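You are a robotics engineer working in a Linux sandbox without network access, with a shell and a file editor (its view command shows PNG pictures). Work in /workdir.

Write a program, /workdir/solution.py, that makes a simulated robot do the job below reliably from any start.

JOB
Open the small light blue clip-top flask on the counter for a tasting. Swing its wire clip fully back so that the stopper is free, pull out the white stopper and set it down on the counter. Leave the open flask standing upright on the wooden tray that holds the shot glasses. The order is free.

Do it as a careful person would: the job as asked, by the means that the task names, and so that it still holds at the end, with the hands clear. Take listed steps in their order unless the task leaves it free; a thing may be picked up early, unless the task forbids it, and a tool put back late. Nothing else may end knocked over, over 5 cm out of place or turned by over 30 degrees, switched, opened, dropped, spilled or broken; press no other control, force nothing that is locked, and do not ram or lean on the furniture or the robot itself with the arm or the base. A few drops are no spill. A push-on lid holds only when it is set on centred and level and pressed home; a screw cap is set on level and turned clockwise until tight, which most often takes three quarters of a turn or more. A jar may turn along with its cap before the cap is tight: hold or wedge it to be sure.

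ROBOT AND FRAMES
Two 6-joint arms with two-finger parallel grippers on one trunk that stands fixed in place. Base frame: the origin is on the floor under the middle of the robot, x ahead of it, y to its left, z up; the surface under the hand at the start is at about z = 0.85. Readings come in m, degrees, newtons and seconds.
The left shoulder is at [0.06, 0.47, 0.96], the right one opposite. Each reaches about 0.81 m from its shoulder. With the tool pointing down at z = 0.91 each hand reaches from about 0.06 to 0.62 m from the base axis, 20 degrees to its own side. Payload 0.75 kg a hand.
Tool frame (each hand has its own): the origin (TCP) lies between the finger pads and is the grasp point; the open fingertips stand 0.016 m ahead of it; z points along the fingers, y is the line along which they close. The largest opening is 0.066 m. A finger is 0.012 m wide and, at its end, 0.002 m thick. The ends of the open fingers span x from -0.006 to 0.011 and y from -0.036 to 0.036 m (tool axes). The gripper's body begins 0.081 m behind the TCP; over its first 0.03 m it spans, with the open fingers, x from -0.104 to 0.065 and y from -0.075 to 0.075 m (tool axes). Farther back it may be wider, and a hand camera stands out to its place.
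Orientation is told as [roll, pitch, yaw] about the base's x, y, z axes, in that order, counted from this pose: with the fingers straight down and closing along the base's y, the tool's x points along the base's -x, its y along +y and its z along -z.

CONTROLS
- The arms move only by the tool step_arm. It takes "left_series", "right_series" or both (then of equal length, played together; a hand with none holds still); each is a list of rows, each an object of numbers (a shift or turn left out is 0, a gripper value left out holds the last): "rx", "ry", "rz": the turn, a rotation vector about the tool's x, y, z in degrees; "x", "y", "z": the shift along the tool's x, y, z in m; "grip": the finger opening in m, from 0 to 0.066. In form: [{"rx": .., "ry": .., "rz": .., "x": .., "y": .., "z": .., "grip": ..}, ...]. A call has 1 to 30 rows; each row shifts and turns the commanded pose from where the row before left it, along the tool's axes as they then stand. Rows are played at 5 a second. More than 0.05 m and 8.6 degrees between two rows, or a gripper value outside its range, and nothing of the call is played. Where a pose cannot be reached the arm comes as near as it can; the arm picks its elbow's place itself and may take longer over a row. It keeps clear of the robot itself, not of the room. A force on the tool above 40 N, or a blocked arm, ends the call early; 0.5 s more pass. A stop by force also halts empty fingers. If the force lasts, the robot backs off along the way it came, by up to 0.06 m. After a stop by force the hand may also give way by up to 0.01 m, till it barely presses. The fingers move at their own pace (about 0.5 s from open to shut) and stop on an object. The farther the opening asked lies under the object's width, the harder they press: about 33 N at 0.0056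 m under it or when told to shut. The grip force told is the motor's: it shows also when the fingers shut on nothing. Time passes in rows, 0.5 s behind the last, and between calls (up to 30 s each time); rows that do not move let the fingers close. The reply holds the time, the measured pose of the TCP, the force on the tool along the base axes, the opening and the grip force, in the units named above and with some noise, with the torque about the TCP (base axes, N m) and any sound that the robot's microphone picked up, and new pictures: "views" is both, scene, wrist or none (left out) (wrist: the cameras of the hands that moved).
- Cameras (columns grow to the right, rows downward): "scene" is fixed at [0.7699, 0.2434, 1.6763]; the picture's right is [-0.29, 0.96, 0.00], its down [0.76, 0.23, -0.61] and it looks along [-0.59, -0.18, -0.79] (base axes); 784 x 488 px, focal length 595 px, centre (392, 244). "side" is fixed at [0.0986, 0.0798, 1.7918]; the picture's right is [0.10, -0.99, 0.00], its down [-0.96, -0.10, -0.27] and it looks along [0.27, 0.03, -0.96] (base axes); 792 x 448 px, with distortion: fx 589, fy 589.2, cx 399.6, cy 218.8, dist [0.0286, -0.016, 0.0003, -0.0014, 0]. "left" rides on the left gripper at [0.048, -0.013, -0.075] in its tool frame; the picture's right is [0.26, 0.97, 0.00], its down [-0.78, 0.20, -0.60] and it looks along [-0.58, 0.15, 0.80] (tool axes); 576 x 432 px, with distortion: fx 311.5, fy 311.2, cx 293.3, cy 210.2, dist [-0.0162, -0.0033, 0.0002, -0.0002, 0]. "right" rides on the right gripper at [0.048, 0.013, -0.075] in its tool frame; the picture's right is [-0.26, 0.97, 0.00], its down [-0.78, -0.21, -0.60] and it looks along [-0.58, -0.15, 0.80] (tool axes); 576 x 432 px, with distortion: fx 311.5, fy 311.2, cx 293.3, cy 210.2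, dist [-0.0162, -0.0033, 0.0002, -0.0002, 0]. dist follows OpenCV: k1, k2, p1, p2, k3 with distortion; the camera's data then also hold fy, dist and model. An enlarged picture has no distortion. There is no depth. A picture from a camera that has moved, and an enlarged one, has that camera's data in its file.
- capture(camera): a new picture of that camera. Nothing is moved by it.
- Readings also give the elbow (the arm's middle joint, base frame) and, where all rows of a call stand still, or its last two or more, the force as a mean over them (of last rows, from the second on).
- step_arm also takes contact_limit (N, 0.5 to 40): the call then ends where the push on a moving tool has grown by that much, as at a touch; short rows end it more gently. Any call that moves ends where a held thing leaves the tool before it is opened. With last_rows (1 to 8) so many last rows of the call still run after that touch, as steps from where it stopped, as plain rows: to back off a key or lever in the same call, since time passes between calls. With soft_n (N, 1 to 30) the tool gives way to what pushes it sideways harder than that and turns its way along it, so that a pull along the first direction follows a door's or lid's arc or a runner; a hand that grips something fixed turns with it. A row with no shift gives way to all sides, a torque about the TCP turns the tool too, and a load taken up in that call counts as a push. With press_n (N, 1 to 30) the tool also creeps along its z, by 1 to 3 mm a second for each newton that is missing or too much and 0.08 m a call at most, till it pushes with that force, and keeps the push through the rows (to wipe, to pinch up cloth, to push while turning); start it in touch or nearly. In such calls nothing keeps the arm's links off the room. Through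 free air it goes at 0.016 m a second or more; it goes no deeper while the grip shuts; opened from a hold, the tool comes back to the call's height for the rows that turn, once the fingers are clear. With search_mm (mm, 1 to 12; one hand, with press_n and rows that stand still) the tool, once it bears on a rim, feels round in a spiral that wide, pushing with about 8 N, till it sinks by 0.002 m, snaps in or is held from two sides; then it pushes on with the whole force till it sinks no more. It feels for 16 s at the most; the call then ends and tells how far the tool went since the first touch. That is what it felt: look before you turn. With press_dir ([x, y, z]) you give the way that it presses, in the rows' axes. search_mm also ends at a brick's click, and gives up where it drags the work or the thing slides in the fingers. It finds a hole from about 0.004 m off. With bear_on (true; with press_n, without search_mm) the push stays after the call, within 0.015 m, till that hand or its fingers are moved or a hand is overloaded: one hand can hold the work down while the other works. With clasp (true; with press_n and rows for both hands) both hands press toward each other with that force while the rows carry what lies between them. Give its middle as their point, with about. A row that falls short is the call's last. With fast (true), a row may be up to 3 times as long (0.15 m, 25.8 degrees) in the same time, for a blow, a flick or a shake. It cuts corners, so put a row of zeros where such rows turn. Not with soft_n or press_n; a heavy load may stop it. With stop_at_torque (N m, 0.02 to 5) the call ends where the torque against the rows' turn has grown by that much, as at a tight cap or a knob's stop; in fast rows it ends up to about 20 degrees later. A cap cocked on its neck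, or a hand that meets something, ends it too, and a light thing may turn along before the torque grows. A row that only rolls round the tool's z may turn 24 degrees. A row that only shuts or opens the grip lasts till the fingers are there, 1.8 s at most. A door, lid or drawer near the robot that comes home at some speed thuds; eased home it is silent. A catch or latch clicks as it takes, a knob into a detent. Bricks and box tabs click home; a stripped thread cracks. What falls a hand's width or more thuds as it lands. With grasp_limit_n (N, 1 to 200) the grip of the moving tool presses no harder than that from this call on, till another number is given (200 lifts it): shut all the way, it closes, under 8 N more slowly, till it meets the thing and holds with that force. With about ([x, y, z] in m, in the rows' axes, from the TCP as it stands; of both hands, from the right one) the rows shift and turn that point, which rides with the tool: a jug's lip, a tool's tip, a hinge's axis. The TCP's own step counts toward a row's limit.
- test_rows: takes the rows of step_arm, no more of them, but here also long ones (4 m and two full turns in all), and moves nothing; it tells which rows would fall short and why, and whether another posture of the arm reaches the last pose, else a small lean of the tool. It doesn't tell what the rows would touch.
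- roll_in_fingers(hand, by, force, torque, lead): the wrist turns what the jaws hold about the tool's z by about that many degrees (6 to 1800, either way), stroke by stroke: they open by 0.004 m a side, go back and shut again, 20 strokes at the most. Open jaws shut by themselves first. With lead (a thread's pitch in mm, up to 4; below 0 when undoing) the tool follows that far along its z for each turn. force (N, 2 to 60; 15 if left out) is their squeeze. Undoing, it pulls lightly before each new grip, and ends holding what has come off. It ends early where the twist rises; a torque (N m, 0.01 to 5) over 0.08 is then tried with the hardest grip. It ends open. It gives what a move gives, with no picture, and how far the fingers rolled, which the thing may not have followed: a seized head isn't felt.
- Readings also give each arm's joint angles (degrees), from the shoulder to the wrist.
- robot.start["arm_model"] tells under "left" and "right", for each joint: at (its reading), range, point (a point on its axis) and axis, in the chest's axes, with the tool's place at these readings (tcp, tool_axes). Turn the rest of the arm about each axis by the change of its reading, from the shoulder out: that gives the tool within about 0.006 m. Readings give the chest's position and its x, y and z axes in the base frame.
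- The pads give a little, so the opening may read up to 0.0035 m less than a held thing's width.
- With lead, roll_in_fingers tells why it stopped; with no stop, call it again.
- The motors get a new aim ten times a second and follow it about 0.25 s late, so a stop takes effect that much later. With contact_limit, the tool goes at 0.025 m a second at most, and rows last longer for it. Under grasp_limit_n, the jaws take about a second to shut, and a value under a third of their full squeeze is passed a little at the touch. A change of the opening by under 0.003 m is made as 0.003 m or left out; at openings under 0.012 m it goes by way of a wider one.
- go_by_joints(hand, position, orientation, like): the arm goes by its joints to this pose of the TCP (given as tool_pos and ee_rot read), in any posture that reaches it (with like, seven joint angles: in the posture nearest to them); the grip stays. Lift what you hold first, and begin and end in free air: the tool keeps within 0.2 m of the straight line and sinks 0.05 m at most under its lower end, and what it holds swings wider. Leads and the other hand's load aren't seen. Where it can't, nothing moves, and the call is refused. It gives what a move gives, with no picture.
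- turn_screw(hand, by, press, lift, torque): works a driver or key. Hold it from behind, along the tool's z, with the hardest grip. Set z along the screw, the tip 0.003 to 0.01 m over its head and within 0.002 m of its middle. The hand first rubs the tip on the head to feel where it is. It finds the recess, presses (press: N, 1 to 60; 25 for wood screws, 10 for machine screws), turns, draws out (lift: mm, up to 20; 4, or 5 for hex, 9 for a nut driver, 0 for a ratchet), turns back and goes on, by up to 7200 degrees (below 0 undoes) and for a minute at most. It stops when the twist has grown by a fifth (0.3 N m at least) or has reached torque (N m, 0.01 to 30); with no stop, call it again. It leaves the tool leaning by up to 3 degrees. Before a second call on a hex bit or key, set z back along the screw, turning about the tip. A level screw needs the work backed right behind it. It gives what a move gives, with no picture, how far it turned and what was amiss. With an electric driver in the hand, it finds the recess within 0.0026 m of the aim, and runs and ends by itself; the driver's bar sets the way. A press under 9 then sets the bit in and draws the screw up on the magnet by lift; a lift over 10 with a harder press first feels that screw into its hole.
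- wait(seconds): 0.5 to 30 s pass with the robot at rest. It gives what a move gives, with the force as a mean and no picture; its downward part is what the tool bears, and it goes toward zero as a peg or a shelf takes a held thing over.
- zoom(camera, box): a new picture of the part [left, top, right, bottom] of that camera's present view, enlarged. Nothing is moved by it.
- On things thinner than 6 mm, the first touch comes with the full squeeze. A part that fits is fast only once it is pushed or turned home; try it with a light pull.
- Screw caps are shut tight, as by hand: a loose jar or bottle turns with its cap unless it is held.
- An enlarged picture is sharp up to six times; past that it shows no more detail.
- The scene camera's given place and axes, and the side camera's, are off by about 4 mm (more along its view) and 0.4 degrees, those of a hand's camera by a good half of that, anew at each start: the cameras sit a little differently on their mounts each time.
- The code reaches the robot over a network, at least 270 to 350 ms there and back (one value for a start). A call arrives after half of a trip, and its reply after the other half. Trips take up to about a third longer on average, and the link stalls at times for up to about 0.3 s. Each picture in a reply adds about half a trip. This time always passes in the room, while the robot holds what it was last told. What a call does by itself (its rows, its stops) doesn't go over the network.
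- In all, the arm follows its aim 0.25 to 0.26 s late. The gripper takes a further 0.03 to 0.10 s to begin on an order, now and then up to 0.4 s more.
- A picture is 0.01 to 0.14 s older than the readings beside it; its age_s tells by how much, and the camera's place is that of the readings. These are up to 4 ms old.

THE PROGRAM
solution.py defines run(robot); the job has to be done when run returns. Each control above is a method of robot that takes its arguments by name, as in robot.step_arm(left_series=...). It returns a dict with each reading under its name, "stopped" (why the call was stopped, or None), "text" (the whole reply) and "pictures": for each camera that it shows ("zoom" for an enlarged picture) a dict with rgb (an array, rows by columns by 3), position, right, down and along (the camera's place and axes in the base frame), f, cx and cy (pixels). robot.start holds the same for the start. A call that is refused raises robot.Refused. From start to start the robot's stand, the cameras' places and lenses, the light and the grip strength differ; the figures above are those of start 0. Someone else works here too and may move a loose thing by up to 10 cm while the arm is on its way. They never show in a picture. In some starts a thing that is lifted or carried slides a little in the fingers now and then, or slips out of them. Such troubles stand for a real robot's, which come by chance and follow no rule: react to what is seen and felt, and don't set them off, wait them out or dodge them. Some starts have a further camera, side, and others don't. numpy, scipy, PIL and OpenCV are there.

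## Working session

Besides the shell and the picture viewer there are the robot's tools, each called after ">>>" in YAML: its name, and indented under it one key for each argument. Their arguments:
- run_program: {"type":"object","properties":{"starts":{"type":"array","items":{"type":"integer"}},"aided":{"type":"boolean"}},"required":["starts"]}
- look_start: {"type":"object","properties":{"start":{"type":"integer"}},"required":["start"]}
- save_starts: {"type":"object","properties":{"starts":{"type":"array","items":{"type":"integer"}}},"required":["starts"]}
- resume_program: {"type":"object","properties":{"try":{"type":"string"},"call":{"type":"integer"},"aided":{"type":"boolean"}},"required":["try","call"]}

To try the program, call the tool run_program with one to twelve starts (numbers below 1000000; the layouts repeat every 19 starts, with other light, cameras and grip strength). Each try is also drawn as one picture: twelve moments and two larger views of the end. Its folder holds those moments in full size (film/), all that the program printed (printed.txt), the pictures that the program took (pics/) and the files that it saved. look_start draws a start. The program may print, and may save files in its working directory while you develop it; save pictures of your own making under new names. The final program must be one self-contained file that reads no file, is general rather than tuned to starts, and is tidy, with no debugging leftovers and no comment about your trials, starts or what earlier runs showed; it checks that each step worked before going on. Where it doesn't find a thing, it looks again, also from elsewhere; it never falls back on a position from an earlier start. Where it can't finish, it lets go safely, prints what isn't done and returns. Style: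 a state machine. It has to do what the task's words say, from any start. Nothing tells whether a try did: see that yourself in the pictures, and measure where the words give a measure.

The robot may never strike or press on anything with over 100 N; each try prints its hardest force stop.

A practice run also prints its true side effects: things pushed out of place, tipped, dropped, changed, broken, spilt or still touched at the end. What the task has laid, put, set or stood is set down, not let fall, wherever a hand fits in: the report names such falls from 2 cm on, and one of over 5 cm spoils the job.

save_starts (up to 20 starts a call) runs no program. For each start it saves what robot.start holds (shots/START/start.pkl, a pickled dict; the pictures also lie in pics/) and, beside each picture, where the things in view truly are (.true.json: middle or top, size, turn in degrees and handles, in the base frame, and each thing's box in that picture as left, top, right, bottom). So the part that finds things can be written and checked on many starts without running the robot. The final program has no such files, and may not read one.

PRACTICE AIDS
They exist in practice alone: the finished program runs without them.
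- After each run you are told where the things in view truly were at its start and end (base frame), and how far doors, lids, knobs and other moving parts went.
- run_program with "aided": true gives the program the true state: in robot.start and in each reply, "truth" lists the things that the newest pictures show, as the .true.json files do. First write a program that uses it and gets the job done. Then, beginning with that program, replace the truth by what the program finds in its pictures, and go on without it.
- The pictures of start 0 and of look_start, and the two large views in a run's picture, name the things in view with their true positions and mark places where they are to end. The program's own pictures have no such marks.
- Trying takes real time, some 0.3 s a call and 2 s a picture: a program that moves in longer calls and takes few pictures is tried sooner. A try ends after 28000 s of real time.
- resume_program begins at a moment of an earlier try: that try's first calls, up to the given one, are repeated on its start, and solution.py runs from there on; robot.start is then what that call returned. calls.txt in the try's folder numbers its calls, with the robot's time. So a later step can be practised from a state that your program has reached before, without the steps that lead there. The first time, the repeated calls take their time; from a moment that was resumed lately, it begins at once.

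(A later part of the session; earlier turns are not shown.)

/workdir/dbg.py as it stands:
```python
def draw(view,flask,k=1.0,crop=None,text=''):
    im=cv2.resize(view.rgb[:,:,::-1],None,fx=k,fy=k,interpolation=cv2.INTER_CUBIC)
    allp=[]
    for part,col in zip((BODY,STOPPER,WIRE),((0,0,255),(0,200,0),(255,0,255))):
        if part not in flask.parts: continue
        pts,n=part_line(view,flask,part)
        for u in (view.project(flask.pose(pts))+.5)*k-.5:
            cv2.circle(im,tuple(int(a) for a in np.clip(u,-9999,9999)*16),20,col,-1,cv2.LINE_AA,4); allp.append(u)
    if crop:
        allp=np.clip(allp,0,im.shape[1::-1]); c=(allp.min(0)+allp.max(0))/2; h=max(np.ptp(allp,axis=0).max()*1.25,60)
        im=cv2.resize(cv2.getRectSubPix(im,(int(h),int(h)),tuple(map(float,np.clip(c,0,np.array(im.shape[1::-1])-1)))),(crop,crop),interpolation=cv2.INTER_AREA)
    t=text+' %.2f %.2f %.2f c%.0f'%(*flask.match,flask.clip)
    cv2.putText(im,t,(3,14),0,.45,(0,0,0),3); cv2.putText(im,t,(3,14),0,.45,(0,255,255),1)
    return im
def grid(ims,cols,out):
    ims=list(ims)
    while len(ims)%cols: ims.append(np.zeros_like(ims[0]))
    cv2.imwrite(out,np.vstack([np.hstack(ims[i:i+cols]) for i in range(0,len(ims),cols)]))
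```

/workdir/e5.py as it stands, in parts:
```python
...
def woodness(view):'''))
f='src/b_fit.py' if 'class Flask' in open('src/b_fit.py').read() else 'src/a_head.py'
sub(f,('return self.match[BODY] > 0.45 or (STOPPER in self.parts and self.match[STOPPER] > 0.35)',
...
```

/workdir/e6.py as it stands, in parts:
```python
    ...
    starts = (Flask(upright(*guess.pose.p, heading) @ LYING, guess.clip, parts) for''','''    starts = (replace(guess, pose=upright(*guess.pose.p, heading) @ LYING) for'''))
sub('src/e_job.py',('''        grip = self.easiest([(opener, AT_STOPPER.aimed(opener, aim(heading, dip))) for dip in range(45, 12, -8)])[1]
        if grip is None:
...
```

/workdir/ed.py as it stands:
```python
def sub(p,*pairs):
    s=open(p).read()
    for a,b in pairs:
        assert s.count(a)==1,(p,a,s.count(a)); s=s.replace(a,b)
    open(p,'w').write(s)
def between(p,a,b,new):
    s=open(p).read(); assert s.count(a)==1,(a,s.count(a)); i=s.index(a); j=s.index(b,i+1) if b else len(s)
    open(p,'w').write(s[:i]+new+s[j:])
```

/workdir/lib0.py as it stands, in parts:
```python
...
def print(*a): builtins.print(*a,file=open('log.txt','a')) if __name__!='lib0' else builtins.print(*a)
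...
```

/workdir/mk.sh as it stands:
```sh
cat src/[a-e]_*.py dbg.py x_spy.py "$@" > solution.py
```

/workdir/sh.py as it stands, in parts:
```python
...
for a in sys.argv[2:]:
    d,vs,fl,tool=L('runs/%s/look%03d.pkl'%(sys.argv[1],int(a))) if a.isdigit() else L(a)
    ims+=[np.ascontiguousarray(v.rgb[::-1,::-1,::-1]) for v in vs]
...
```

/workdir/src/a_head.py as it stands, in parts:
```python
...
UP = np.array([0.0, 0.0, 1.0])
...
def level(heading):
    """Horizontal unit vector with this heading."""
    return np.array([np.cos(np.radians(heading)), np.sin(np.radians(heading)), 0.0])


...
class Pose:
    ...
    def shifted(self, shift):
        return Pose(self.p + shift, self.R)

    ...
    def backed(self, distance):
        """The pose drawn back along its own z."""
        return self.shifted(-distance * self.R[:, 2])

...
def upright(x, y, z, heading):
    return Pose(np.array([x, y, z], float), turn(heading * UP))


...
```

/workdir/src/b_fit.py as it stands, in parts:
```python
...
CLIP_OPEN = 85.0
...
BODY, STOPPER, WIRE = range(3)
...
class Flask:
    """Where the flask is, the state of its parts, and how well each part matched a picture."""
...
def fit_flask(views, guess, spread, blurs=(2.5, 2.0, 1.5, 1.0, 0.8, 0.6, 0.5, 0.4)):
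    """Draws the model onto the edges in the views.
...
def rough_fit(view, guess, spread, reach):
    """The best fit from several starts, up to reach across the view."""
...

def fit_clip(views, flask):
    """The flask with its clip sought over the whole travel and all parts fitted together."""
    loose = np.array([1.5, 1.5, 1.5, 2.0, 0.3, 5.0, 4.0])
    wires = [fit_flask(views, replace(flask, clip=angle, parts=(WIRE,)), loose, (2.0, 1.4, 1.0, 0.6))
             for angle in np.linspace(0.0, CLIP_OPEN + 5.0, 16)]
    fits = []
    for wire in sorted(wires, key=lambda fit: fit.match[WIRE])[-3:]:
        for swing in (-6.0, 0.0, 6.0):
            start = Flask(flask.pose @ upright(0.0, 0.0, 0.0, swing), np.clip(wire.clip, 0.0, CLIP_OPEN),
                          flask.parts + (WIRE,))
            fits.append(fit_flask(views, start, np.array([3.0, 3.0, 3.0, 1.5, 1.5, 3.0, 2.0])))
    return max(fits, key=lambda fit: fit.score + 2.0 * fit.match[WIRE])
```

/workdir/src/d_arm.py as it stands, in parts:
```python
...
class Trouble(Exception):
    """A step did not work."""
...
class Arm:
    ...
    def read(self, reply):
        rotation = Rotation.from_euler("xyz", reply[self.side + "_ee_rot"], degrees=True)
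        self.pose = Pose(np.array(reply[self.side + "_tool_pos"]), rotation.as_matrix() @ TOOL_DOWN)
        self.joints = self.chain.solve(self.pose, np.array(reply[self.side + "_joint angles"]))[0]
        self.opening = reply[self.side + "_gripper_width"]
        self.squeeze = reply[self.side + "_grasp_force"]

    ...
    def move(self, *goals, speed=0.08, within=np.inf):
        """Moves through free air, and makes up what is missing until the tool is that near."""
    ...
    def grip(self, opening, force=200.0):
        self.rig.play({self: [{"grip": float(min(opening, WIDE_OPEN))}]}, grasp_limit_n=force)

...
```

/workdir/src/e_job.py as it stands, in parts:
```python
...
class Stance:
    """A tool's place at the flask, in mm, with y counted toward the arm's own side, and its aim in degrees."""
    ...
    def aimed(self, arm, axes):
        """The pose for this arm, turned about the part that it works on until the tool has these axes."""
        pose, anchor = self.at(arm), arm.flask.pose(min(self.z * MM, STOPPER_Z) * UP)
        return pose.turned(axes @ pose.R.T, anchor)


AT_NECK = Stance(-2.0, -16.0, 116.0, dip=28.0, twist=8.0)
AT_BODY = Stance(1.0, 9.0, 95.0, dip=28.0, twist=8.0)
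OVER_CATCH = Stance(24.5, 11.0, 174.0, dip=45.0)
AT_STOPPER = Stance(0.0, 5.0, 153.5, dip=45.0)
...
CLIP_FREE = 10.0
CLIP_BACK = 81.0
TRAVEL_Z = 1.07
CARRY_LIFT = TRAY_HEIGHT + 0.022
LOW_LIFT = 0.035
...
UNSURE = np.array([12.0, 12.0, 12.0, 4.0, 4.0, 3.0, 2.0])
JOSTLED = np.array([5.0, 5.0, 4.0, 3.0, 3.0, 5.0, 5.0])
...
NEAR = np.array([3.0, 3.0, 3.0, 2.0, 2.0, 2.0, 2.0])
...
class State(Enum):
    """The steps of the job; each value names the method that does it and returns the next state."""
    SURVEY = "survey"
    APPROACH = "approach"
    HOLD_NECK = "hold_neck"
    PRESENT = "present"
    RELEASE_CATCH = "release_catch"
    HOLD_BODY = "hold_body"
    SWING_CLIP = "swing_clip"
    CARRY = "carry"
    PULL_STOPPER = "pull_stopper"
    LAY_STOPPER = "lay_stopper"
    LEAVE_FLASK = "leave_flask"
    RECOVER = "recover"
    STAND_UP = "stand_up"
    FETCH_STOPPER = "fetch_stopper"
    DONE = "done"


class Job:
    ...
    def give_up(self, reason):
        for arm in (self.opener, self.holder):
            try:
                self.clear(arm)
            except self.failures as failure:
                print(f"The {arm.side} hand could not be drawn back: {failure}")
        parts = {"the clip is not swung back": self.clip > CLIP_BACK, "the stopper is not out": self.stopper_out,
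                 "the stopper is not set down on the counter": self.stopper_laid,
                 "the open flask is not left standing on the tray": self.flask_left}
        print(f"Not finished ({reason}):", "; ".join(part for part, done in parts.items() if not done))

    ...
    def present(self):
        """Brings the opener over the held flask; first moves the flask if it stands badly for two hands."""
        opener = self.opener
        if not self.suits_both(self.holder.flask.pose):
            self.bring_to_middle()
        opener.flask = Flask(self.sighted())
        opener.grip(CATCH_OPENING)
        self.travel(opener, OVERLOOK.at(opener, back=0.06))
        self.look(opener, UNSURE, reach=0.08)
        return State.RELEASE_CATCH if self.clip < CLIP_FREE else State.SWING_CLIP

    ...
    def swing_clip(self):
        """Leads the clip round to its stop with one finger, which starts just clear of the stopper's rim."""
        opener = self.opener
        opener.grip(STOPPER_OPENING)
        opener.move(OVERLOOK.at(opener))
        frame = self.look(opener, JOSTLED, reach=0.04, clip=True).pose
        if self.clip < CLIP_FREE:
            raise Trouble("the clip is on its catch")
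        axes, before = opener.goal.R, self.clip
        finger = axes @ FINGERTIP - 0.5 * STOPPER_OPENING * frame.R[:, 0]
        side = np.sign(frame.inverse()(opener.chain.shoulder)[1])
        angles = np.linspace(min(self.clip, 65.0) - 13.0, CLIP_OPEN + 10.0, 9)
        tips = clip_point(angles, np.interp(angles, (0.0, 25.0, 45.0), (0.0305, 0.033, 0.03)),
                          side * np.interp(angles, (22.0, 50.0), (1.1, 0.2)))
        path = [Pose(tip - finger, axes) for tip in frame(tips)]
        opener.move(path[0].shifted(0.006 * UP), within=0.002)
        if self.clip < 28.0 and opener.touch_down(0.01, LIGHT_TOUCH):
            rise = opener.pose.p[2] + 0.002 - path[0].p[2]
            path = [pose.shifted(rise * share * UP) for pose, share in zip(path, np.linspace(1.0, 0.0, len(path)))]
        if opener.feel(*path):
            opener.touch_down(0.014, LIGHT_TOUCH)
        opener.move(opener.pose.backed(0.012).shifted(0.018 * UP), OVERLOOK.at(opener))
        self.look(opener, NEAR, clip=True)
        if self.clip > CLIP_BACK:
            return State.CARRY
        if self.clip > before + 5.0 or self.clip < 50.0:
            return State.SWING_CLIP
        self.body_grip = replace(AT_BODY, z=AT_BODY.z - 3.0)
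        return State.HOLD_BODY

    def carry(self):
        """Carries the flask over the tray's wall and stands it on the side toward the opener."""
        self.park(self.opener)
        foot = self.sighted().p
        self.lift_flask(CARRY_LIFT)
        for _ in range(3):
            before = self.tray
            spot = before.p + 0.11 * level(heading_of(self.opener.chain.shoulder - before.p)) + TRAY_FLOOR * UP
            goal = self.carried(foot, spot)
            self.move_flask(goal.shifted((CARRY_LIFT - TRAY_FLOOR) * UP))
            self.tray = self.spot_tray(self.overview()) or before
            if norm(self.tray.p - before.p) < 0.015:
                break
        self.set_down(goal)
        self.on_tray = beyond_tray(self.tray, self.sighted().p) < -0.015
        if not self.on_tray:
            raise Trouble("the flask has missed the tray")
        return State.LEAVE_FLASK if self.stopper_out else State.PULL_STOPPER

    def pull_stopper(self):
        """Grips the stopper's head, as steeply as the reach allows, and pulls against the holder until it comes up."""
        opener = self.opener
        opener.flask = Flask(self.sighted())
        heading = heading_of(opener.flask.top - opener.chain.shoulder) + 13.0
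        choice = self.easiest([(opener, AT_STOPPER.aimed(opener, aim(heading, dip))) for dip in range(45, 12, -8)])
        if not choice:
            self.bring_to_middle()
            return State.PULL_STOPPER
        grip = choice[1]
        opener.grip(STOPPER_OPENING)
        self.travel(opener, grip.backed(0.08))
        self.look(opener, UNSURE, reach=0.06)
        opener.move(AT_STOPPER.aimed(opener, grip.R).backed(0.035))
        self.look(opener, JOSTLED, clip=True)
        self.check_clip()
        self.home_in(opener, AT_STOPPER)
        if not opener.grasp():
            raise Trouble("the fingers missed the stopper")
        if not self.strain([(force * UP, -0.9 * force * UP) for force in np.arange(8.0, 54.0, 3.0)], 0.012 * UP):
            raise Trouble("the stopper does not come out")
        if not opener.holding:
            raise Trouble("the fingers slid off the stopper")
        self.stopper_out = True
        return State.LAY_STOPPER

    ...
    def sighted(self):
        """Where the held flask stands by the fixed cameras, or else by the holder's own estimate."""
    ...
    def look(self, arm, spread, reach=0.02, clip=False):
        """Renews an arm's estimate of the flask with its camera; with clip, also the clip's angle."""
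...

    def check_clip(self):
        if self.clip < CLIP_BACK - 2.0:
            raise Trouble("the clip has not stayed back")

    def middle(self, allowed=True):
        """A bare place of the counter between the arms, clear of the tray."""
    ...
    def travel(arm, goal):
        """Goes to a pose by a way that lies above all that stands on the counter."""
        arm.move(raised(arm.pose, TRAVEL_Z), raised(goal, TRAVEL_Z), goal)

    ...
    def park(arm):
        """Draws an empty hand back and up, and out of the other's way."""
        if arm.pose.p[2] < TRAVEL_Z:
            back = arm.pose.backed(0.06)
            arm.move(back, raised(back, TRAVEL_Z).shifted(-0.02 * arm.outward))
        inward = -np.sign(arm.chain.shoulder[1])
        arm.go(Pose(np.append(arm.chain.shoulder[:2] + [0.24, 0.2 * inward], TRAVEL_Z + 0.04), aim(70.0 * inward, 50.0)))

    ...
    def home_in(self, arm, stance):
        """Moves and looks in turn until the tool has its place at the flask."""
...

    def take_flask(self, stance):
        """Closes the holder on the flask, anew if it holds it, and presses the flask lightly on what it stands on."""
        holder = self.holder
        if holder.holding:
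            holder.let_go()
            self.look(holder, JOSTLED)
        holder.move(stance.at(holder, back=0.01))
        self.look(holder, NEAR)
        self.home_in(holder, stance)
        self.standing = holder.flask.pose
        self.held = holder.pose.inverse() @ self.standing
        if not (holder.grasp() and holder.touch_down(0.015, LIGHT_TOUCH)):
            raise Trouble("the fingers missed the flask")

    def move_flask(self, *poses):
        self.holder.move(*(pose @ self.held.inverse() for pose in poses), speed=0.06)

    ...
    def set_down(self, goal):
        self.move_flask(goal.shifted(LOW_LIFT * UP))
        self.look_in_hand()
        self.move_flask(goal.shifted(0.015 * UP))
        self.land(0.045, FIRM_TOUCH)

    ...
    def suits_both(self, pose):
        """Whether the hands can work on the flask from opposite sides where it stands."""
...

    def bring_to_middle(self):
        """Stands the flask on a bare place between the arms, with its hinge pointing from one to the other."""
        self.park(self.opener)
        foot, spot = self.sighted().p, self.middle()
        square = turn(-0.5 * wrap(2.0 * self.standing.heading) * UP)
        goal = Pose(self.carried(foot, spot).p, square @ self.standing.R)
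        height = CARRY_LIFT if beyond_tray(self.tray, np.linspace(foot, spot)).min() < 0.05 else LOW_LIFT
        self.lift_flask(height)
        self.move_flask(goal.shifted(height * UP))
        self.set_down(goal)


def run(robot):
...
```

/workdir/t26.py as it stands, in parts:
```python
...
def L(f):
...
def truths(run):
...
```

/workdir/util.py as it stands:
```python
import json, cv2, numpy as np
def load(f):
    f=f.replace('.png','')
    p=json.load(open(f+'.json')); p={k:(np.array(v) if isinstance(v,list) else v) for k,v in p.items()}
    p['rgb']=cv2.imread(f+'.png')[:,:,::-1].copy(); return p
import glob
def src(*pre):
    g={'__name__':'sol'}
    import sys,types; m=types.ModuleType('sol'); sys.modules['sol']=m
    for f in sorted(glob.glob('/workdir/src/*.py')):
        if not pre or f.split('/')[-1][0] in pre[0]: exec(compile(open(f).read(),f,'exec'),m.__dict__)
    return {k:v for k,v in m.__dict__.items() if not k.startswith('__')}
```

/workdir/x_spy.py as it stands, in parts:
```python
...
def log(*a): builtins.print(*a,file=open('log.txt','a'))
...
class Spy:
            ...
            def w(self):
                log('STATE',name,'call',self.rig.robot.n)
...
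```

View /workdir/tmp/m.png

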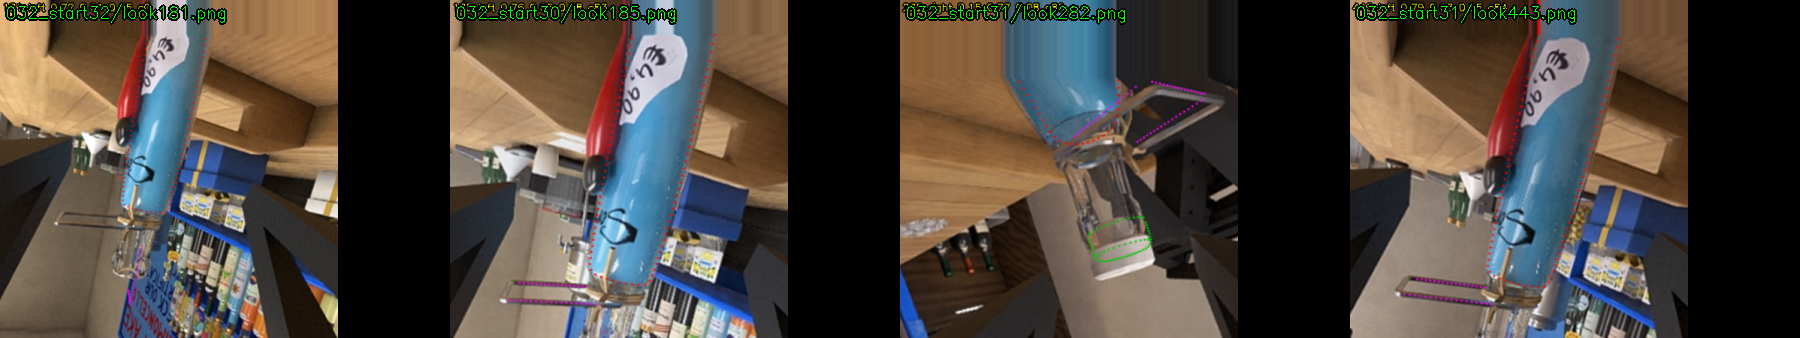

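```bash
cd /workdir && cat t26.py; cat > t35.py <<'E'
import glob,re
rows=[]
for d in sorted(glob.glob('runs/02[3-9]*')+glob.glob('runs/03*')):
    try: L=open(d+'/log.txt').read().split('STATE ')
    except: continue
    for a,b in zip(L,L[1:]):
        if a.startswith('hold_body') and b.startswith('swing'):
            t=re.findall(r'tool \[(.*?)\]',a)[-1].split(); w=re.findall(r' w([\d.]+)',a)[-1]
            c=re.findall(r' c(-?[\d.]+)',b)
            if c: rows.append((float(t[2]),float(t[1]),w,c[-1],d[5:]))
for r in sorted(rows): print(*r)
E
python3 t35.py
```

```text
from util import *; globals().update(src()); exec(open('dbg.py').read())
import pickle,re,sys,time,types,sol
from multiprocessing import Pool
np.set_printoptions(suppress=True,linewidth=200,precision=1)
def L(f):
    d=pickle.load(open(f,'rb')); vs=[View({**p,'rgb':cv2.imdecode(p['rgb'],1)}) for p in d['pics']]
    F=lambda t:Flask(Pose(t[0],t[1]),t[2],t[3]); d['g']=F(d['guess']); return d,vs,F(d['fit']),Pose(*d['tool'])
def truths(run):
    T={}; last=None
    for l in open(run+'/log.txt'):
        m=re.search(r'f\[(\S+) (\S+) (\S+)\] y(-?\d+) t(\d+) c(-?[\d.]+) s\[(\S+) (\S+) (\S+)\]',l)
        if m: last=np.array([float(a) for a in m.groups()])
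        if l.startswith('STATE'): st=l.split()[1]
        m=re.match(r'  look (\d+)',l)
        if m: T[int(m[1])]=(st,last)
    return T
def one(a):
    run,side=a; out=[]; fl=None; prev=None
    for n,(st,t) in truths(run).items():
        if t is None or n>260: continue
        d,vs,old,tool=L(run+'/look%03d.pkl'%n)
        if d['side']!=side or len(vs)<2: continue
        g=d['g']
        if fl is not None and st not in ('present',) and d['spread'][0]<10: g=replace(g,pose=g.pose@prev.pose.inverse()@fl.pose)
        arm=types.SimpleNamespace(flask=g,side=side,holding=d["opening"]<0.035)
        job=types.SimpleNamespace(stopper_out=d['out'],clip=t[5],rig=types.SimpleNamespace(view=lambda c:vs[0],close_up=lambda *a:vs[1]),opener=arm if side=='right' else None)
        try: fl=Job.look(job,arm,d['spread'],**d['k'])
        except Trouble: print('LOST',run,n); fl=None; continue
        prev=old
        e=lambda f:np.r_[f.top*1000-t[6:9] if not d['out'] else [np.nan]*3,np.degrees(f.pose.R[:2,2]),wrap(f.pose.heading-t[3]+90)]
        out.append(np.r_[n,e(old),e(fl),job.clip-t[5],np.array(fl.match)*100])
    return np.array(out)
if __name__=='__main__':
    runs=sorted(glob.glob('runs/'+sys.argv[1])); side=sys.argv[2]
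    for run,o in zip(runs,Pool(2).map(one,[(r,side) for r in runs],1)):
        print(run[5:].ljust(12),len(o),'old sd',np.nanstd(o[:,1:7],0),'new sd',np.nanstd(o[:,7:13],0),'mean',np.nanmean(o[:,7:13],0),'clip',o[:,13].min().round(),o[:,13].max().round(),'minS',o[:,15].min().round())
        if len(sys.argv)>3: print(o[:,[0,*range(7,17)]])
87.7 -9.0 31.4 85.0 026_start9
88.6 -8.6 31.4 85.0 026_start9
89.5 -10.0 25.8 85.0 026_start9
90.3 -8.8 26.0 85.0 026_start9
91.0 -9.7 30.4 85.0 026_start9
91.1 -10.1 26.4 85.0 029_start22
91.1 -8.2 25.7 84.3 029_start20
91.8 -9.2 25.9 85.0 032_start31
92.5 -9.3 26.0 85.0 029_start24
92.6 -8.3 25.9 85.0 026_start15
93.7 -9.2 26.0 85.0 026_start10
94.5 -9.2 26.2 15.5 029_start22
94.6 -9.9 26.3 16.5 029_start24
94.8 -9.6 26.2 85.0 029_start26
94.8 -9.3 25.9 85.0 026_start11
94.9 -9.8 26.2 85.0 029_start25
95.1 -9.9 25.8 85.0 026_start13
95.3 -9.1 25.9 17.4 026_start15
95.6 -7.9 25.9 77.3 032_start31
95.7 -10.6 25.8 85.0 025_start1
95.7 -10.4 25.9 85.0 029_start23
95.8 -10.1 26.0 81.8 026_start9
95.9 -10.3 25.7 14.9 029_start20
95.9 -9.4 26.0 84.3 032_start30
96.0 -9.0 25.9 85.0 032_start32
96.0 -8.7 25.9 85.0 029_start27
96.1 -9.7 25.8 85.0 031_start29
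96.1 -9.2 25.9 85.0 031_start25
96.1 -8.7 25.9 85.0 026_start12
96.2 -9.5 25.8 85.0 031_start28
96.4 -8.8 27.5 85.0 029_start21
```

```bash
cd /workdir && cat > t36.py <<'E'
from t26 import *
def replay(f,**over):
    d,vs,old,tool=L(f); g=d['g']
    arm=types.SimpleNamespace(flask=g,side=d['side'],holding=d["opening"]<0.035)
    job=types.SimpleNamespace(parts=(BODY,) if d['out'] else (BODY,STOPPER),clip=g.clip,rig=types.SimpleNamespace(view=lambda c:vs[0],close_up=lambda *a:vs[1]))
    k={**d['k'],**over}; spread=k.pop('spread',d['spread'])
    try: fl=Job.look(job,arm,spread,**k)
    except Trouble as e: print(e); fl=g
    return fl,vs,g
if __name__=='__main__':
    ims=[]
    for f in sys.argv[1:]:
        r,n=f.split(':'); d,vs,old,tool=L('runs/%s/look%03d.pkl'%(r,int(n))); g=d['g']; parts=(BODY,) if d['out'] else (BODY,STOPPER)
        ims.append(draw(vs[0],g,2,400,'guess'))
        fl=rough_fit(vs[0],Flask(g.pose,g.clip,parts),d['spread'],d['k'].get('reach',.02)); ims.append(draw(vs[0],replace(fl,parts=parts+(WIRE,)),2,400,'rough'))
        fl=fit_flask(vs,fl,d['spread'],(1.5,1,.7,.5,.4)); ims.append(draw(vs[1],replace(fl,parts=parts+(WIRE,)),2,400,'fine'))
        fl=fit_clip(vs,fl); ims.append(draw(vs[1],fl,2,400,'clip'))
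    grid(ims,4,'tmp/m.png')
E
python3 t36.py 032_start32:181 032_start31:279 032_start31:282
```

```text
(no output)
```

View /workdir/tmp/m.png

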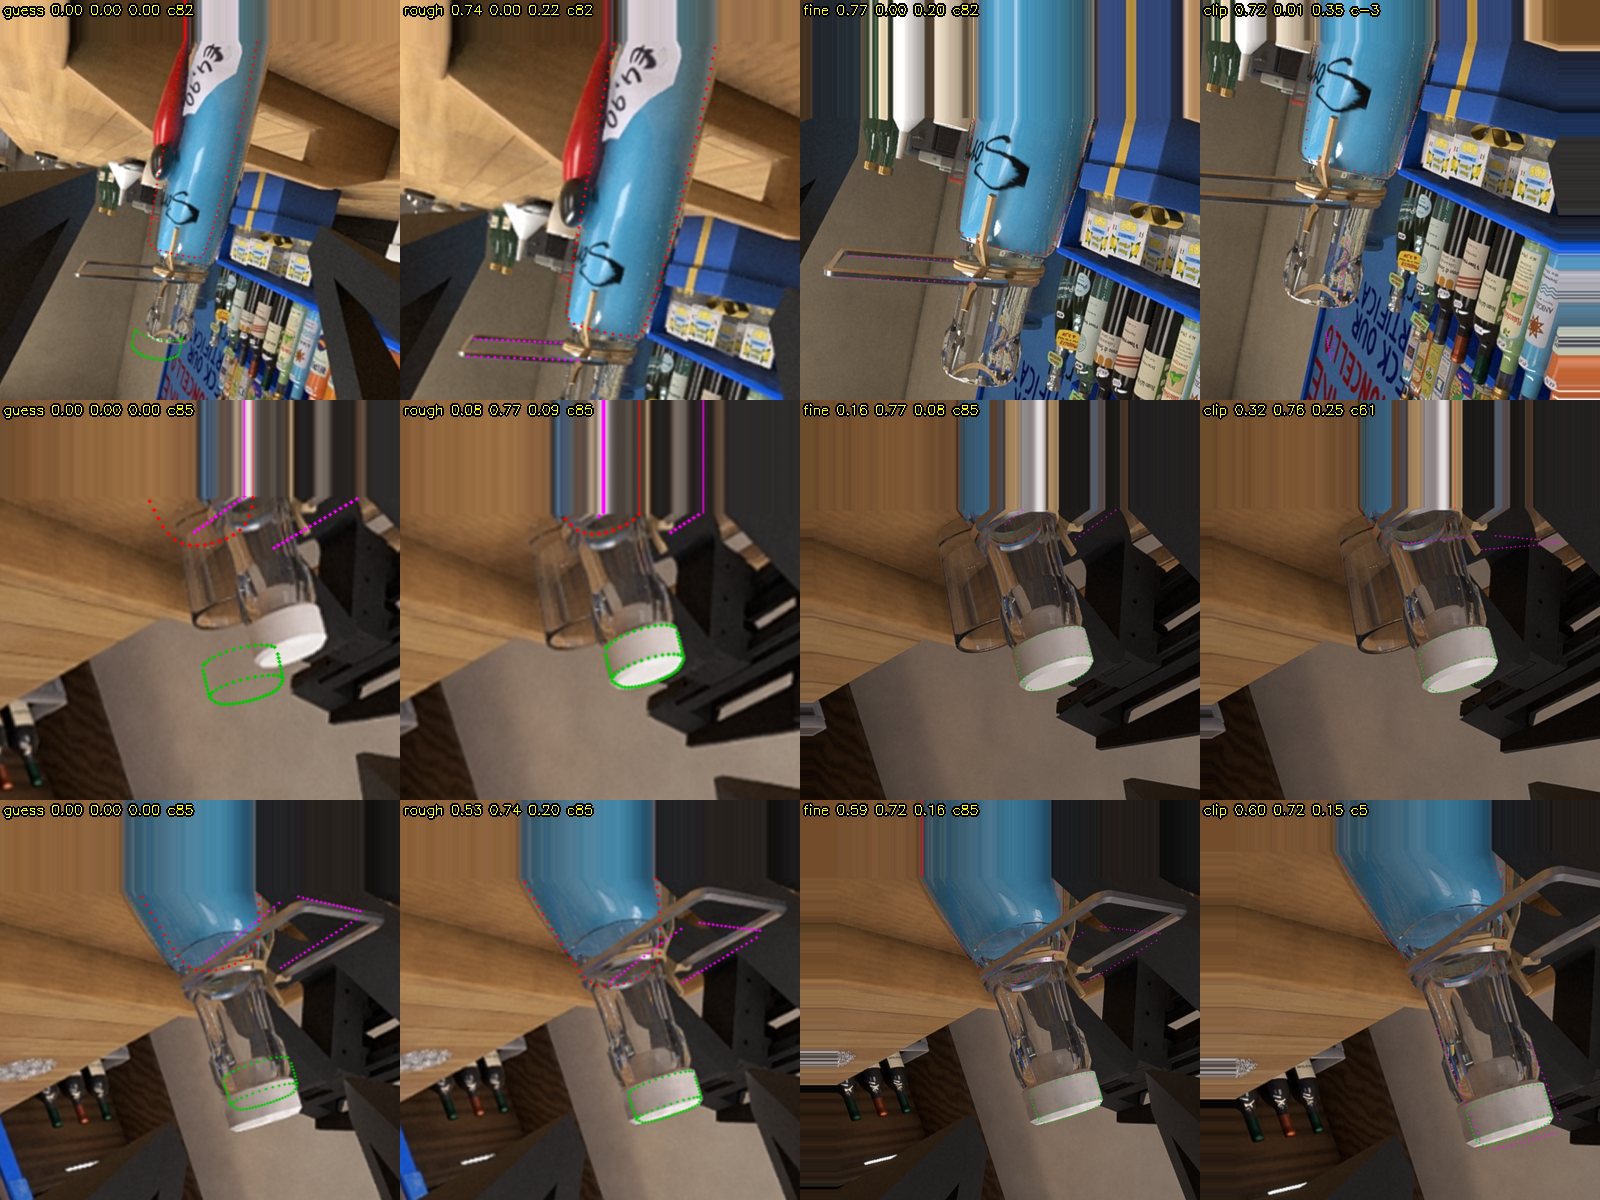

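```bash
cd /workdir && cat > e.py <<'E'
from ed import *
between('src/b_fit.py','def fit_clip',None,'''def fit_clip(views, flask):
    """The flask with its clip sought over the whole travel; in doubt the clip keeps near its last angle."""
    loose = np.array([1.5, 1.5, 1.5, 2.0, 0.3, 5.0, 4.0])
    wires = [fit_flask(views, replace(flask, clip=angle, parts=(WIRE,)), loose, (2.0, 1.4, 1.0, 0.6))
             for angle in np.linspace(0.0, CLIP_OPEN + 5.0, 16)]
    fits = []
    for wire in sorted(wires, key=lambda fit: fit.match[WIRE])[-3:] + [flask]:
        for swing in (-12.0, -6.0, 0.0, 6.0, 12.0) if wire is flask and flask.clip > 45.0 else (-6.0, 0.0, 6.0):
            start = Flask(flask.pose @ upright(0.0, 0.0, 0.0, swing), np.clip(wire.clip, 0.0, CLIP_OPEN),
                          flask.parts + (WIRE,))
            fits.append(fit_flask(views, start, np.array([3.0, 3.0, 3.0, 1.5, 1.5, 3.0, 2.0])))
    return max(fits, key=lambda fit: fit.score + 2.0 * fit.match[WIRE] - 0.4 * (fit.clip < flask.clip - 10.0))


''')
sub('src/b_fit.py',('in doubt the clip keeps near its last angle','in doubt it has not gone back toward shut'))
sub('src/e_job.py',('Stance(1.0, 9.0, 95.0,','Stance(1.0, 9.0, 93.5,'),('AT_BODY.z - 3.0','AT_BODY.z - 2.5'),
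('''    PULL_STOPPER = "pull_stopper"
''','''    STEADY_FLASK = "steady_flask"
    PULL_STOPPER = "pull_stopper"
'''),
('''        if not self.suits_both(self.holder.flask.pose):
            self.bring_to_middle()
        opener.flask = Flask(self.sighted())
''','''        opener.flask = Flask(self.sighted())
        if not self.suits_both(opener.flask.pose):
            self.bring_to_middle()
            opener.flask = Flask(self.sighted())
'''),
('''        return State.LEAVE_FLASK if self.stopper_out else State.PULL_STOPPER
''','''        return State.LEAVE_FLASK if self.stopper_out else State.STEADY_FLASK

    def steady_flask(self):
        """Lets the flask settle on the tray, sees whether the clip has stayed back, and takes a new grip."""
        self.take_flask(self.body_grip, clip=True)
        return State.PULL_STOPPER if self.clip > CLIP_STILL_BACK else State.PRESENT
'''),
('''        self.travel(opener, grip.backed(0.08))
        self.look(opener, UNSURE, reach=0.06)
        opener.move(AT_STOPPER.aimed(opener, grip.R).backed(0.035))
        self.look(opener, JOSTLED, clip=True)
        self.check_clip()
''','''        self.travel(opener, grip.backed(0.02).shifted(-0.06 * level(heading)))
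        self.look(opener, UNSURE, reach=0.06)
        opener.move(AT_STOPPER.aimed(opener, grip.R).backed(0.015).shifted(-0.02 * level(heading)))
        self.look(opener, JOSTLED)
'''),
('''        self.check_clip()
        self.park(holder)''','''        if self.clip < CLIP_STILL_BACK - 3.0:
            raise Trouble("the clip has not stayed back")
        self.park(holder)'''),
('''    def check_clip(self):
        if self.clip < CLIP_BACK - 2.0:
            raise Trouble("the clip has not stayed back")

''',''),
('CLIP_BACK = 81.0\n','CLIP_BACK = 81.0\nCLIP_STILL_BACK = 78.0\n'),
('self.clip > CLIP_BACK, "the stopper','self.clip > CLIP_STILL_BACK, "the stopper'),
('def take_flask(self, stance):','def take_flask(self, stance, clip=False):'),
('''        self.look(holder, NEAR)
        self.home_in(holder''','''        self.look(holder, NEAR, clip=clip)
        self.home_in(holder'''),
('''        self.move_flask(goal.shifted(height * UP))
        self.set_down(goal)
''','''        self.move_flask(goal.shifted(height * UP))
        self.set_down(goal)
        self.take_flask(AT_NECK if self.clip < CLIP_FREE else self.body_grip)
'''))
E
python3 e.py; cat > t37.py <<'E'
from t36 import *
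def one(run):
    o=[]
    for n,(st,t) in truths(run).items():
        if t is None: continue
        f=run+'/look%03d.pkl'%n; d=pickle.load(open(f,'rb'))
        if d['side']=='left' and t[5]>60 and d['opening']>.05:
            fl,vs,g=replay(f,clip=True); o.append('%s%d:%.0f/%.0f(%.0f)'%('o' if d['out'] else 's',n,fl.clip,t[5],100*fl.match[2]))
    return o
if __name__=='__main__':
    runs=sorted(glob.glob('runs/02[69]*')+glob.glob('runs/03[12]*'))
    for r,o in zip(runs,Pool(2).map(one,runs,1)): print(r[5:],*o)
E
time python3 t37.py
```

```text
026_start10 o194:84/84(51)
026_start11 o143:86/85(56)
026_start12 o152:84/85(57)
026_start13 o134:85/85(51)
026_start15 o167:87/85(56)
026_start9 s110:82/81(40) s113:81/81(39) s116:82/81(41) s136:85/85(42) s139:85/85(41) s144:84/85(41) s164:85/85(32) s167:86/85(40) s170:85/85(42) s190:84/85(42) s193:85/85(43) s197:85/85(44) s217:85/85(40) s220:85/85(42) s225:85/85(42) s283:81/81(41) s287:81/81(35) s290:80/81(41) s294:81/81(42) s357:83/85(37) s361:84/85(32) s364:84/85(41) s369:84/85(41) s430:81/83(42) s434:82/83(34)
029_start20 o190:86/84(53)
029_start21 o148:86/85(55)
029_start22 o247:85/85(55)
029_start23 o159:85/85(48)
029_start24 o175:84/82(48)
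029_start25
029_start26 o158:86/85(55)
029_start27 o138:85/85(56)
031_start25 o266:86/85(50)
031_start28 o175:86/85(55)
031_start29 o156:85/85(60)
032_start30 o185:83/83(58)
032_start31 s217:77/77(54) s220:77/77(52) s223:77/77(53) s310:84/85(55) s314:85/85(46) s317:87/85(55) s320:84/85(55) o443:84/85(55)
032_start32 o181:83/84(32) o201:80/84(52) o205:78/84(50) o208:80/84(54) o211:81/84(54) o293:80/85(47)
real	0m53.815s
user	1m38.222s
sys	0m0.441s
```

```bash
cd /workdir && sed -i 's/fit.clip < flask.clip - 10.0/fit.clip < flask.clip - 20.0/' src/b_fit.py && sh mk.sh && python3 -c "import solution"
```

```text
(no output)
```

>>> run_program:
  starts: [33,34,35,36,37,38,39,40]
  aided: true

```text
start 33: the program ran to its end; ended at 292 s after 203 calls; force stops 0; side effects: none; picture: runs/033_start33/film.png
truly, at the start (base frame, m): wire clip middle [0.44, -0.06, 0.988], turned to 0.0 degrees (shut 0.0, open 85.0); blue clip top flask middle [0.436, -0.06, 0.92], turned -90.0 degrees; wooden tray middle [0.48, 0.2, 0.881], turned -90.0 degrees; bottle stopper middle [0.44, -0.06, 0.991], turned -90.0 degrees; shot glass middle [0.44, 0.31, 0.889], turned -90.0 degrees; shot glass middle [0.54, 0.31, 0.889], turned -90.0 degrees
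truly, at the end (base frame, m): wire clip middle [0.412, 0.097, 0.975], turned to 84.2 degrees (shut 0.0, open 85.0); blue clip top flask middle [0.431, 0.104, 0.929], turned -71.0 degrees; wooden tray middle [0.48, 0.2, 0.881], turned -90.0 degrees; shot glass middle [0.44, 0.31, 0.889], turned -90.0 degrees; shot glass middle [0.54, 0.31, 0.889], turned -90.0 degrees; bottle stopper middle [0.407, -0.048, 0.858], turned -76.0 degrees; certificate card middle [0.58, -0.36, 0.85], its own corners [[0.549, -0.293, 0.85], [0.535, -0.419, 0.85], [0.611, -0.427, 0.85], [0.624, -0.301, 0.85]], 100% lying open; top base unit drawer middle [0.479, -0.405, 0.735], slid to 0.0 (shut 0.0, open 0.475)
truly, parts that move: wire clip turns from 0 (shut) to 85 (open) degrees: 0 at the start, 0 to 85 on the way, 84.2 at the end; top base unit drawer slides from 0 (shut) to 475 (open) mm: 0 at the start, 0 to 0 on the way, 0 at the end; second base unit drawer slides from 0 (shut) to 475 (open) mm: 0 at the start, 0 to 0 on the way, 0 at the end

start 34: the program ran to its end; ended at 371 s after 258 calls; force stops 0; side effects: none; picture: runs/033_start34/film.png
truly, at the start (base frame, m): wire clip middle [0.44, -0.06, 0.988], turned to 0.0 degrees (shut 0.0, open 85.0); blue clip top flask middle [0.436, -0.06, 0.92], turned -90.0 degrees; wooden tray middle [0.48, 0.2, 0.881], turned -90.0 degrees; bottle stopper middle [0.44, -0.06, 0.991], turned -90.0 degrees; shot glass middle [0.44, 0.31, 0.889], turned -90.0 degrees; shot glass middle [0.54, 0.31, 0.889], turned -90.0 degrees
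truly, at the end (base frame, m): wire clip middle [0.4, 0.104, 0.975], turned to 84.7 degrees (shut 0.0, open 85.0); blue clip top flask middle [0.419, 0.111, 0.929], turned -70.0 degrees; wooden tray middle [0.48, 0.2, 0.881], turned -90.0 degrees; shot glass middle [0.44, 0.31, 0.889], turned -90.0 degrees; shot glass middle [0.54, 0.31, 0.889], turned -90.0 degrees; bottle stopper middle [0.405, -0.054, 0.858], turned -74.0 degrees; certificate card middle [0.58, -0.36, 0.85], its own corners [[0.549, -0.293, 0.85], [0.535, -0.419, 0.85], [0.611, -0.427, 0.85], [0.624, -0.301, 0.85]], 100% lying open
truly, parts that move: wire clip turns from 0 (shut) to 85 (open) degrees: 0 at the start, 0 to 85 on the way, 84.7 at the end; top base unit drawer slides from 0 (shut) to 475 (open) mm: 0 at the start, 0 to 0 on the way, 0 at the end

start 35: the program ran to its end; ended at 320 s after 203 calls; force stops 0; side effects: none; picture: runs/033_start35/film.png
truly, at the start (base frame, m): wire clip middle [0.44, -0.06, 0.988], turned to 0.0 degrees (shut 0.0, open 85.0); blue clip top flask middle [0.436, -0.06, 0.92], turned -90.0 degrees; wooden tray middle [0.48, 0.2, 0.881], turned -90.0 degrees; bottle stopper middle [0.44, -0.06, 0.991], turned -90.0 degrees; shot glass middle [0.44, 0.31, 0.889], turned -90.0 degrees; shot glass middle [0.54, 0.31, 0.889], turned -90.0 degrees; certificate card middle [0.58, -0.36, 0.85], its own corners [[0.549, -0.293, 0.85], [0.536, -0.419, 0.85], [0.611, -0.427, 0.85], [0.624, -0.301, 0.85]], 100% lying open
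truly, at the end (base frame, m): wire clip middle [0.407, 0.105, 0.975], turned to 85.0 degrees (shut 0.0, open 85.0); blue clip top flask middle [0.427, 0.106, 0.929], turned -85.0 degrees; wooden tray middle [0.48, 0.2, 0.881], turned -90.0 degrees; shot glass middle [0.44, 0.31, 0.889], turned -90.0 degrees; shot glass middle [0.54, 0.31, 0.889], turned -90.0 degrees; bottle stopper middle [0.392, -0.047, 0.858], turned -97.0 degrees; certificate card middle [0.58, -0.36, 0.85], its own corners [[0.549, -0.293, 0.85], [0.536, -0.419, 0.85], [0.611, -0.427, 0.85], [0.624, -0.301, 0.85]], 100% lying open
truly, parts that move: wire clip turns from 0 (shut) to 85 (open) degrees: 0 at the start, 0 to 85 on the way, 85 at the end

start 36: the program ran to its end; ended at 300 s after 203 calls; force stops 0; side effects: none; picture: runs/033_start36/film.png
truly, at the start (base frame, m): wire clip middle [0.44, -0.06, 0.988], turned to 0.0 degrees (shut 0.0, open 85.0); blue clip top flask middle [0.436, -0.06, 0.92], turned -90.0 degrees; wooden tray middle [0.48, 0.2, 0.881], turned -90.0 degrees; bottle stopper middle [0.44, -0.06, 0.991], turned -90.0 degrees; kitchen scale tare button middle [0.554, -0.805, 0.869], slid to -0.0 (shut 0.0, open 0.002); shot glass middle [0.44, 0.31, 0.889], turned -90.0 degrees; ceramic tasting cup middle [0.58, -0.6, 0.879], turned -90.0 degrees; kitchen scale middle [0.64, -0.75, 0.859], turned -90.0 degrees; shot glass middle [0.54, 0.31, 0.889], turned -90.0 degrees; funnel middle [0.58, -0.96, 0.912], turned -60.0 degrees; certificate card middle [0.6, -0.5, 0.85], its own corners [[0.558, -0.439, 0.85], [0.566, -0.566, 0.85], [0.642, -0.561, 0.85], [0.633, -0.434, 0.85]], 100% lying open
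truly, at the end (base frame, m): wire clip middle [0.407, 0.099, 0.975], turned to 85.0 degrees (shut 0.0, open 85.0); blue clip top flask middle [0.427, 0.104, 0.929], turned -76.0 degrees; wooden tray middle [0.48, 0.2, 0.881], turned -90.0 degrees; shot glass middle [0.44, 0.31, 0.889], turned -90.0 degrees; bottle stopper middle [0.391, -0.1, 0.858], turned -84.0 degrees; shot glass middle [0.54, 0.31, 0.889], turned -90.0 degrees; certificate card middle [0.58, -0.36, 0.85], its own corners [[0.549, -0.293, 0.85], [0.535, -0.419, 0.85], [0.611, -0.427, 0.85], [0.624, -0.301, 0.85]], 100% lying open; top base unit drawer middle [0.479, -0.405, 0.735], slid to 0.0 (shut 0.0, open 0.475)
truly, parts that move: wire clip turns from 0 (shut) to 85 (open) degrees: 0 at the start, 0 to 85 on the way, 85 at the end; kitchen scale tare button slides from 0 (shut) to 2 (open) mm: -0 at the start, -0 to -0 on the way, -0 at the end; top base unit drawer slides from 0 (shut) to 475 (open) mm: 0 at the start, 0 to 0 on the way, 0 at the end; second base unit drawer slides from 0 (shut) to 475 (open) mm: 0 at the start, 0 to 0 on the way, 0 at the end

start 37: the program ran to its end; ended at 307 s after 202 calls; force stops 0; side effects: none; picture: runs/033_start37/film.png
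truly, at the start (base frame, m): wire clip middle [0.44, -0.06, 0.988], turned to 0.0 degrees (shut 0.0, open 85.0); blue clip top flask middle [0.436, -0.06, 0.92], turned -90.0 degrees; wooden tray middle [0.48, 0.2, 0.881], turned -90.0 degrees; bottle stopper middle [0.44, -0.06, 0.991], turned -90.0 degrees; shot glass middle [0.44, 0.31, 0.889], turned -90.0 degrees; shot glass middle [0.54, 0.31, 0.889], turned -90.0 degrees; certificate card middle [0.58, -0.36, 0.85], its own corners [[0.549, -0.293, 0.85], [0.536, -0.419, 0.85], [0.611, -0.427, 0.85], [0.624, -0.301, 0.85]], 100% lying open
truly, at the end (base frame, m): wire clip middle [0.409, 0.1, 0.977], turned to 80.8 degrees (shut 0.0, open 85.0); blue clip top flask middle [0.429, 0.106, 0.929], turned -73.0 degrees; wooden tray middle [0.48, 0.2, 0.881], turned -90.0 degrees; shot glass middle [0.44, 0.31, 0.889], turned -90.0 degrees; shot glass middle [0.54, 0.31, 0.889], turned -90.0 degrees; bottle stopper middle [0.411, -0.043, 0.858], turned -80.0 degrees; certificate card middle [0.58, -0.36, 0.85], its own corners [[0.549, -0.293, 0.85], [0.536, -0.419, 0.85], [0.611, -0.427, 0.85], [0.624, -0.301, 0.85]], 100% lying open; top base unit drawer middle [0.479, -0.405, 0.735], slid to 0.0 (shut 0.0, open 0.475)
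truly, parts that move: wire clip turns from 0 (shut) to 85 (open) degrees: 0 at the start, 0 to 85 on the way, 80.8 at the end; top base unit drawer slides from 0 (shut) to 475 (open) mm: 0 at the start, 0 to 0 on the way, 0 at the end; base unit door turns from 0 (shut) to 108 (open) degrees: 0 at the start, 0 to 0 on the way, 0 at the end

start 38: the program ran to its end; ended at 277 s after 188 calls; force stops 0; side effects: none; picture: runs/033_start38/film.png
truly, at the start (base frame, m): wire clip middle [0.39, -0.06, 0.988], turned to 0.0 degrees (shut 0.0, open 85.0); blue clip top flask middle [0.386, -0.06, 0.92], turned -90.0 degrees; wooden tray middle [0.43, 0.2, 0.881], turned -90.0 degrees; bottle stopper middle [0.39, -0.06, 0.991], turned -90.0 degrees; kitchen scale tare button middle [0.504, -0.805, 0.869], slid to -0.0 (shut 0.0, open 0.002); shot glass middle [0.39, 0.31, 0.889], turned -90.0 degrees; ceramic tasting cup middle [0.53, -0.6, 0.879], turned -90.0 degrees; kitchen scale middle [0.59, -0.75, 0.859], turned -90.0 degrees; shot glass middle [0.49, 0.31, 0.889], turned -90.0 degrees; funnel middle [0.53, -0.96, 0.912], turned -60.0 degrees; certificate card middle [0.55, -0.5, 0.85], its own corners [[0.508, -0.439, 0.85], [0.516, -0.566, 0.85], [0.592, -0.561, 0.85], [0.583, -0.434, 0.85]], 100% lying open; screw cap middle [0.53, -1.1, 1.01], turned -90.0 degrees
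truly, at the end (base frame, m): wire clip middle [0.358, 0.093, 0.975], turned to 84.5 degrees (shut 0.0, open 85.0); blue clip top flask middle [0.377, 0.099, 0.929], turned -73.0 degrees; wooden tray middle [0.43, 0.2, 0.881], turned -90.0 degrees; shot glass middle [0.39, 0.31, 0.889], turned -90.0 degrees; shot glass middle [0.49, 0.31, 0.889], turned -90.0 degrees; bottle stopper middle [0.432, -0.05, 0.858], turned -84.0 degrees; certificate card middle [0.53, -0.36, 0.85], its own corners [[0.499, -0.293, 0.85], [0.485, -0.419, 0.85], [0.561, -0.427, 0.85], [0.574, -0.301, 0.85]], 100% lying open; certificate card middle [0.55, -0.5, 0.85], its own corners [[0.508, -0.439, 0.85], [0.516, -0.566, 0.85], [0.592, -0.561, 0.85], [0.583, -0.434, 0.85]], 100% lying open
truly, parts that move: wire clip turns from 0 (shut) to 85 (open) degrees: 0 at the start, 0 to 84.7 on the way, 84.5 at the end; kitchen scale tare button slides from 0 (shut) to 2 (open) mm: -0 at the start, -0 to -0 on the way, -0 at the end

start 39: the program ran to its end; ended at 506 s after 340 calls; force stops 0; side effects: none; picture: runs/033_start39/film.png
truly, at the start (base frame, m): wire clip middle [0.49, -0.01, 0.988], turned to 0.0 degrees (shut 0.0, open 85.0); blue clip top flask middle [0.486, -0.01, 0.92], turned -90.0 degrees; wooden tray middle [0.53, 0.25, 0.881], turned -90.0 degrees; bottle stopper middle [0.49, -0.01, 0.991], turned -90.0 degrees; shot glass middle [0.49, 0.36, 0.889], turned -90.0 degrees; shot glass middle [0.59, 0.36, 0.889], turned -90.0 degrees
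truly, at the end (base frame, m): wire clip middle [0.452, 0.156, 0.975], turned to 84.5 degrees (shut 0.0, open 85.0); blue clip top flask middle [0.47, 0.166, 0.929], turned -62.0 degrees; wooden tray middle [0.53, 0.25, 0.881], turned -90.0 degrees; shot glass middle [0.49, 0.36, 0.889], turned -90.0 degrees; bottle stopper middle [0.413, -0.041, 0.858], turned -65.0 degrees; shot glass middle [0.59, 0.36, 0.889], turned -90.0 degrees; certificate card middle [0.63, -0.31, 0.85], its own corners [[0.599, -0.243, 0.85], [0.585, -0.369, 0.85], [0.661, -0.377, 0.85], [0.674, -0.251, 0.85]], 100% lying open
truly, parts that move: wire clip turns from 0 (shut) to 85 (open) degrees: 0 at the start, 0 to 85 on the way, 84.5 at the end; top base unit drawer slides from 0 (shut) to 475 (open) mm: 0 at the start, 0 to 0 on the way, 0 at the end; second base unit drawer slides from 0 (shut) to 475 (open) mm: 0 at the start, 0 to 0 on the way, 0 at the end

start 40: the program ran to its end; ended at 306 s after 205 calls; force stops 0; side effects: none; picture: runs/033_start40/film.png
truly, at the start (base frame, m): wire clip middle [0.44, -0.06, 0.988], turned to 0.0 degrees (shut 0.0, open 85.0); blue clip top flask middle [0.436, -0.06, 0.92], turned -90.0 degrees; wooden tray middle [0.48, 0.2, 0.881], turned -90.0 degrees; bottle stopper middle [0.44, -0.06, 0.991], turned -90.0 degrees; shot glass middle [0.44, 0.31, 0.889], turned -90.0 degrees; shot glass middle [0.54, 0.31, 0.889], turned -90.0 degrees; certificate card middle [0.58, -0.36, 0.85], its own corners [[0.549, -0.293, 0.85], [0.535, -0.419, 0.85], [0.611, -0.427, 0.85], [0.624, -0.301, 0.85]], 100% lying open
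truly, at the end (base frame, m): wire clip middle [0.404, 0.101, 0.975], turned to 83.6 degrees (shut 0.0, open 85.0); blue clip top flask middle [0.423, 0.108, 0.929], turned -72.0 degrees; wooden tray middle [0.48, 0.2, 0.881], turned -90.0 degrees; shot glass middle [0.44, 0.31, 0.889], turned -90.0 degrees; shot glass middle [0.54, 0.31, 0.889], turned -90.0 degrees; bottle stopper middle [0.394, -0.038, 0.858], turned -76.0 degrees; certificate card middle [0.58, -0.36, 0.85], its own corners [[0.549, -0.293, 0.85], [0.535, -0.419, 0.85], [0.611, -0.427, 0.85], [0.624, -0.301, 0.85]], 100% lying open
truly, parts that move: wire clip turns from 0 (shut) to 85 (open) degrees: 0 at the start, 0 to 85 on the way, 83.6 at the end
```

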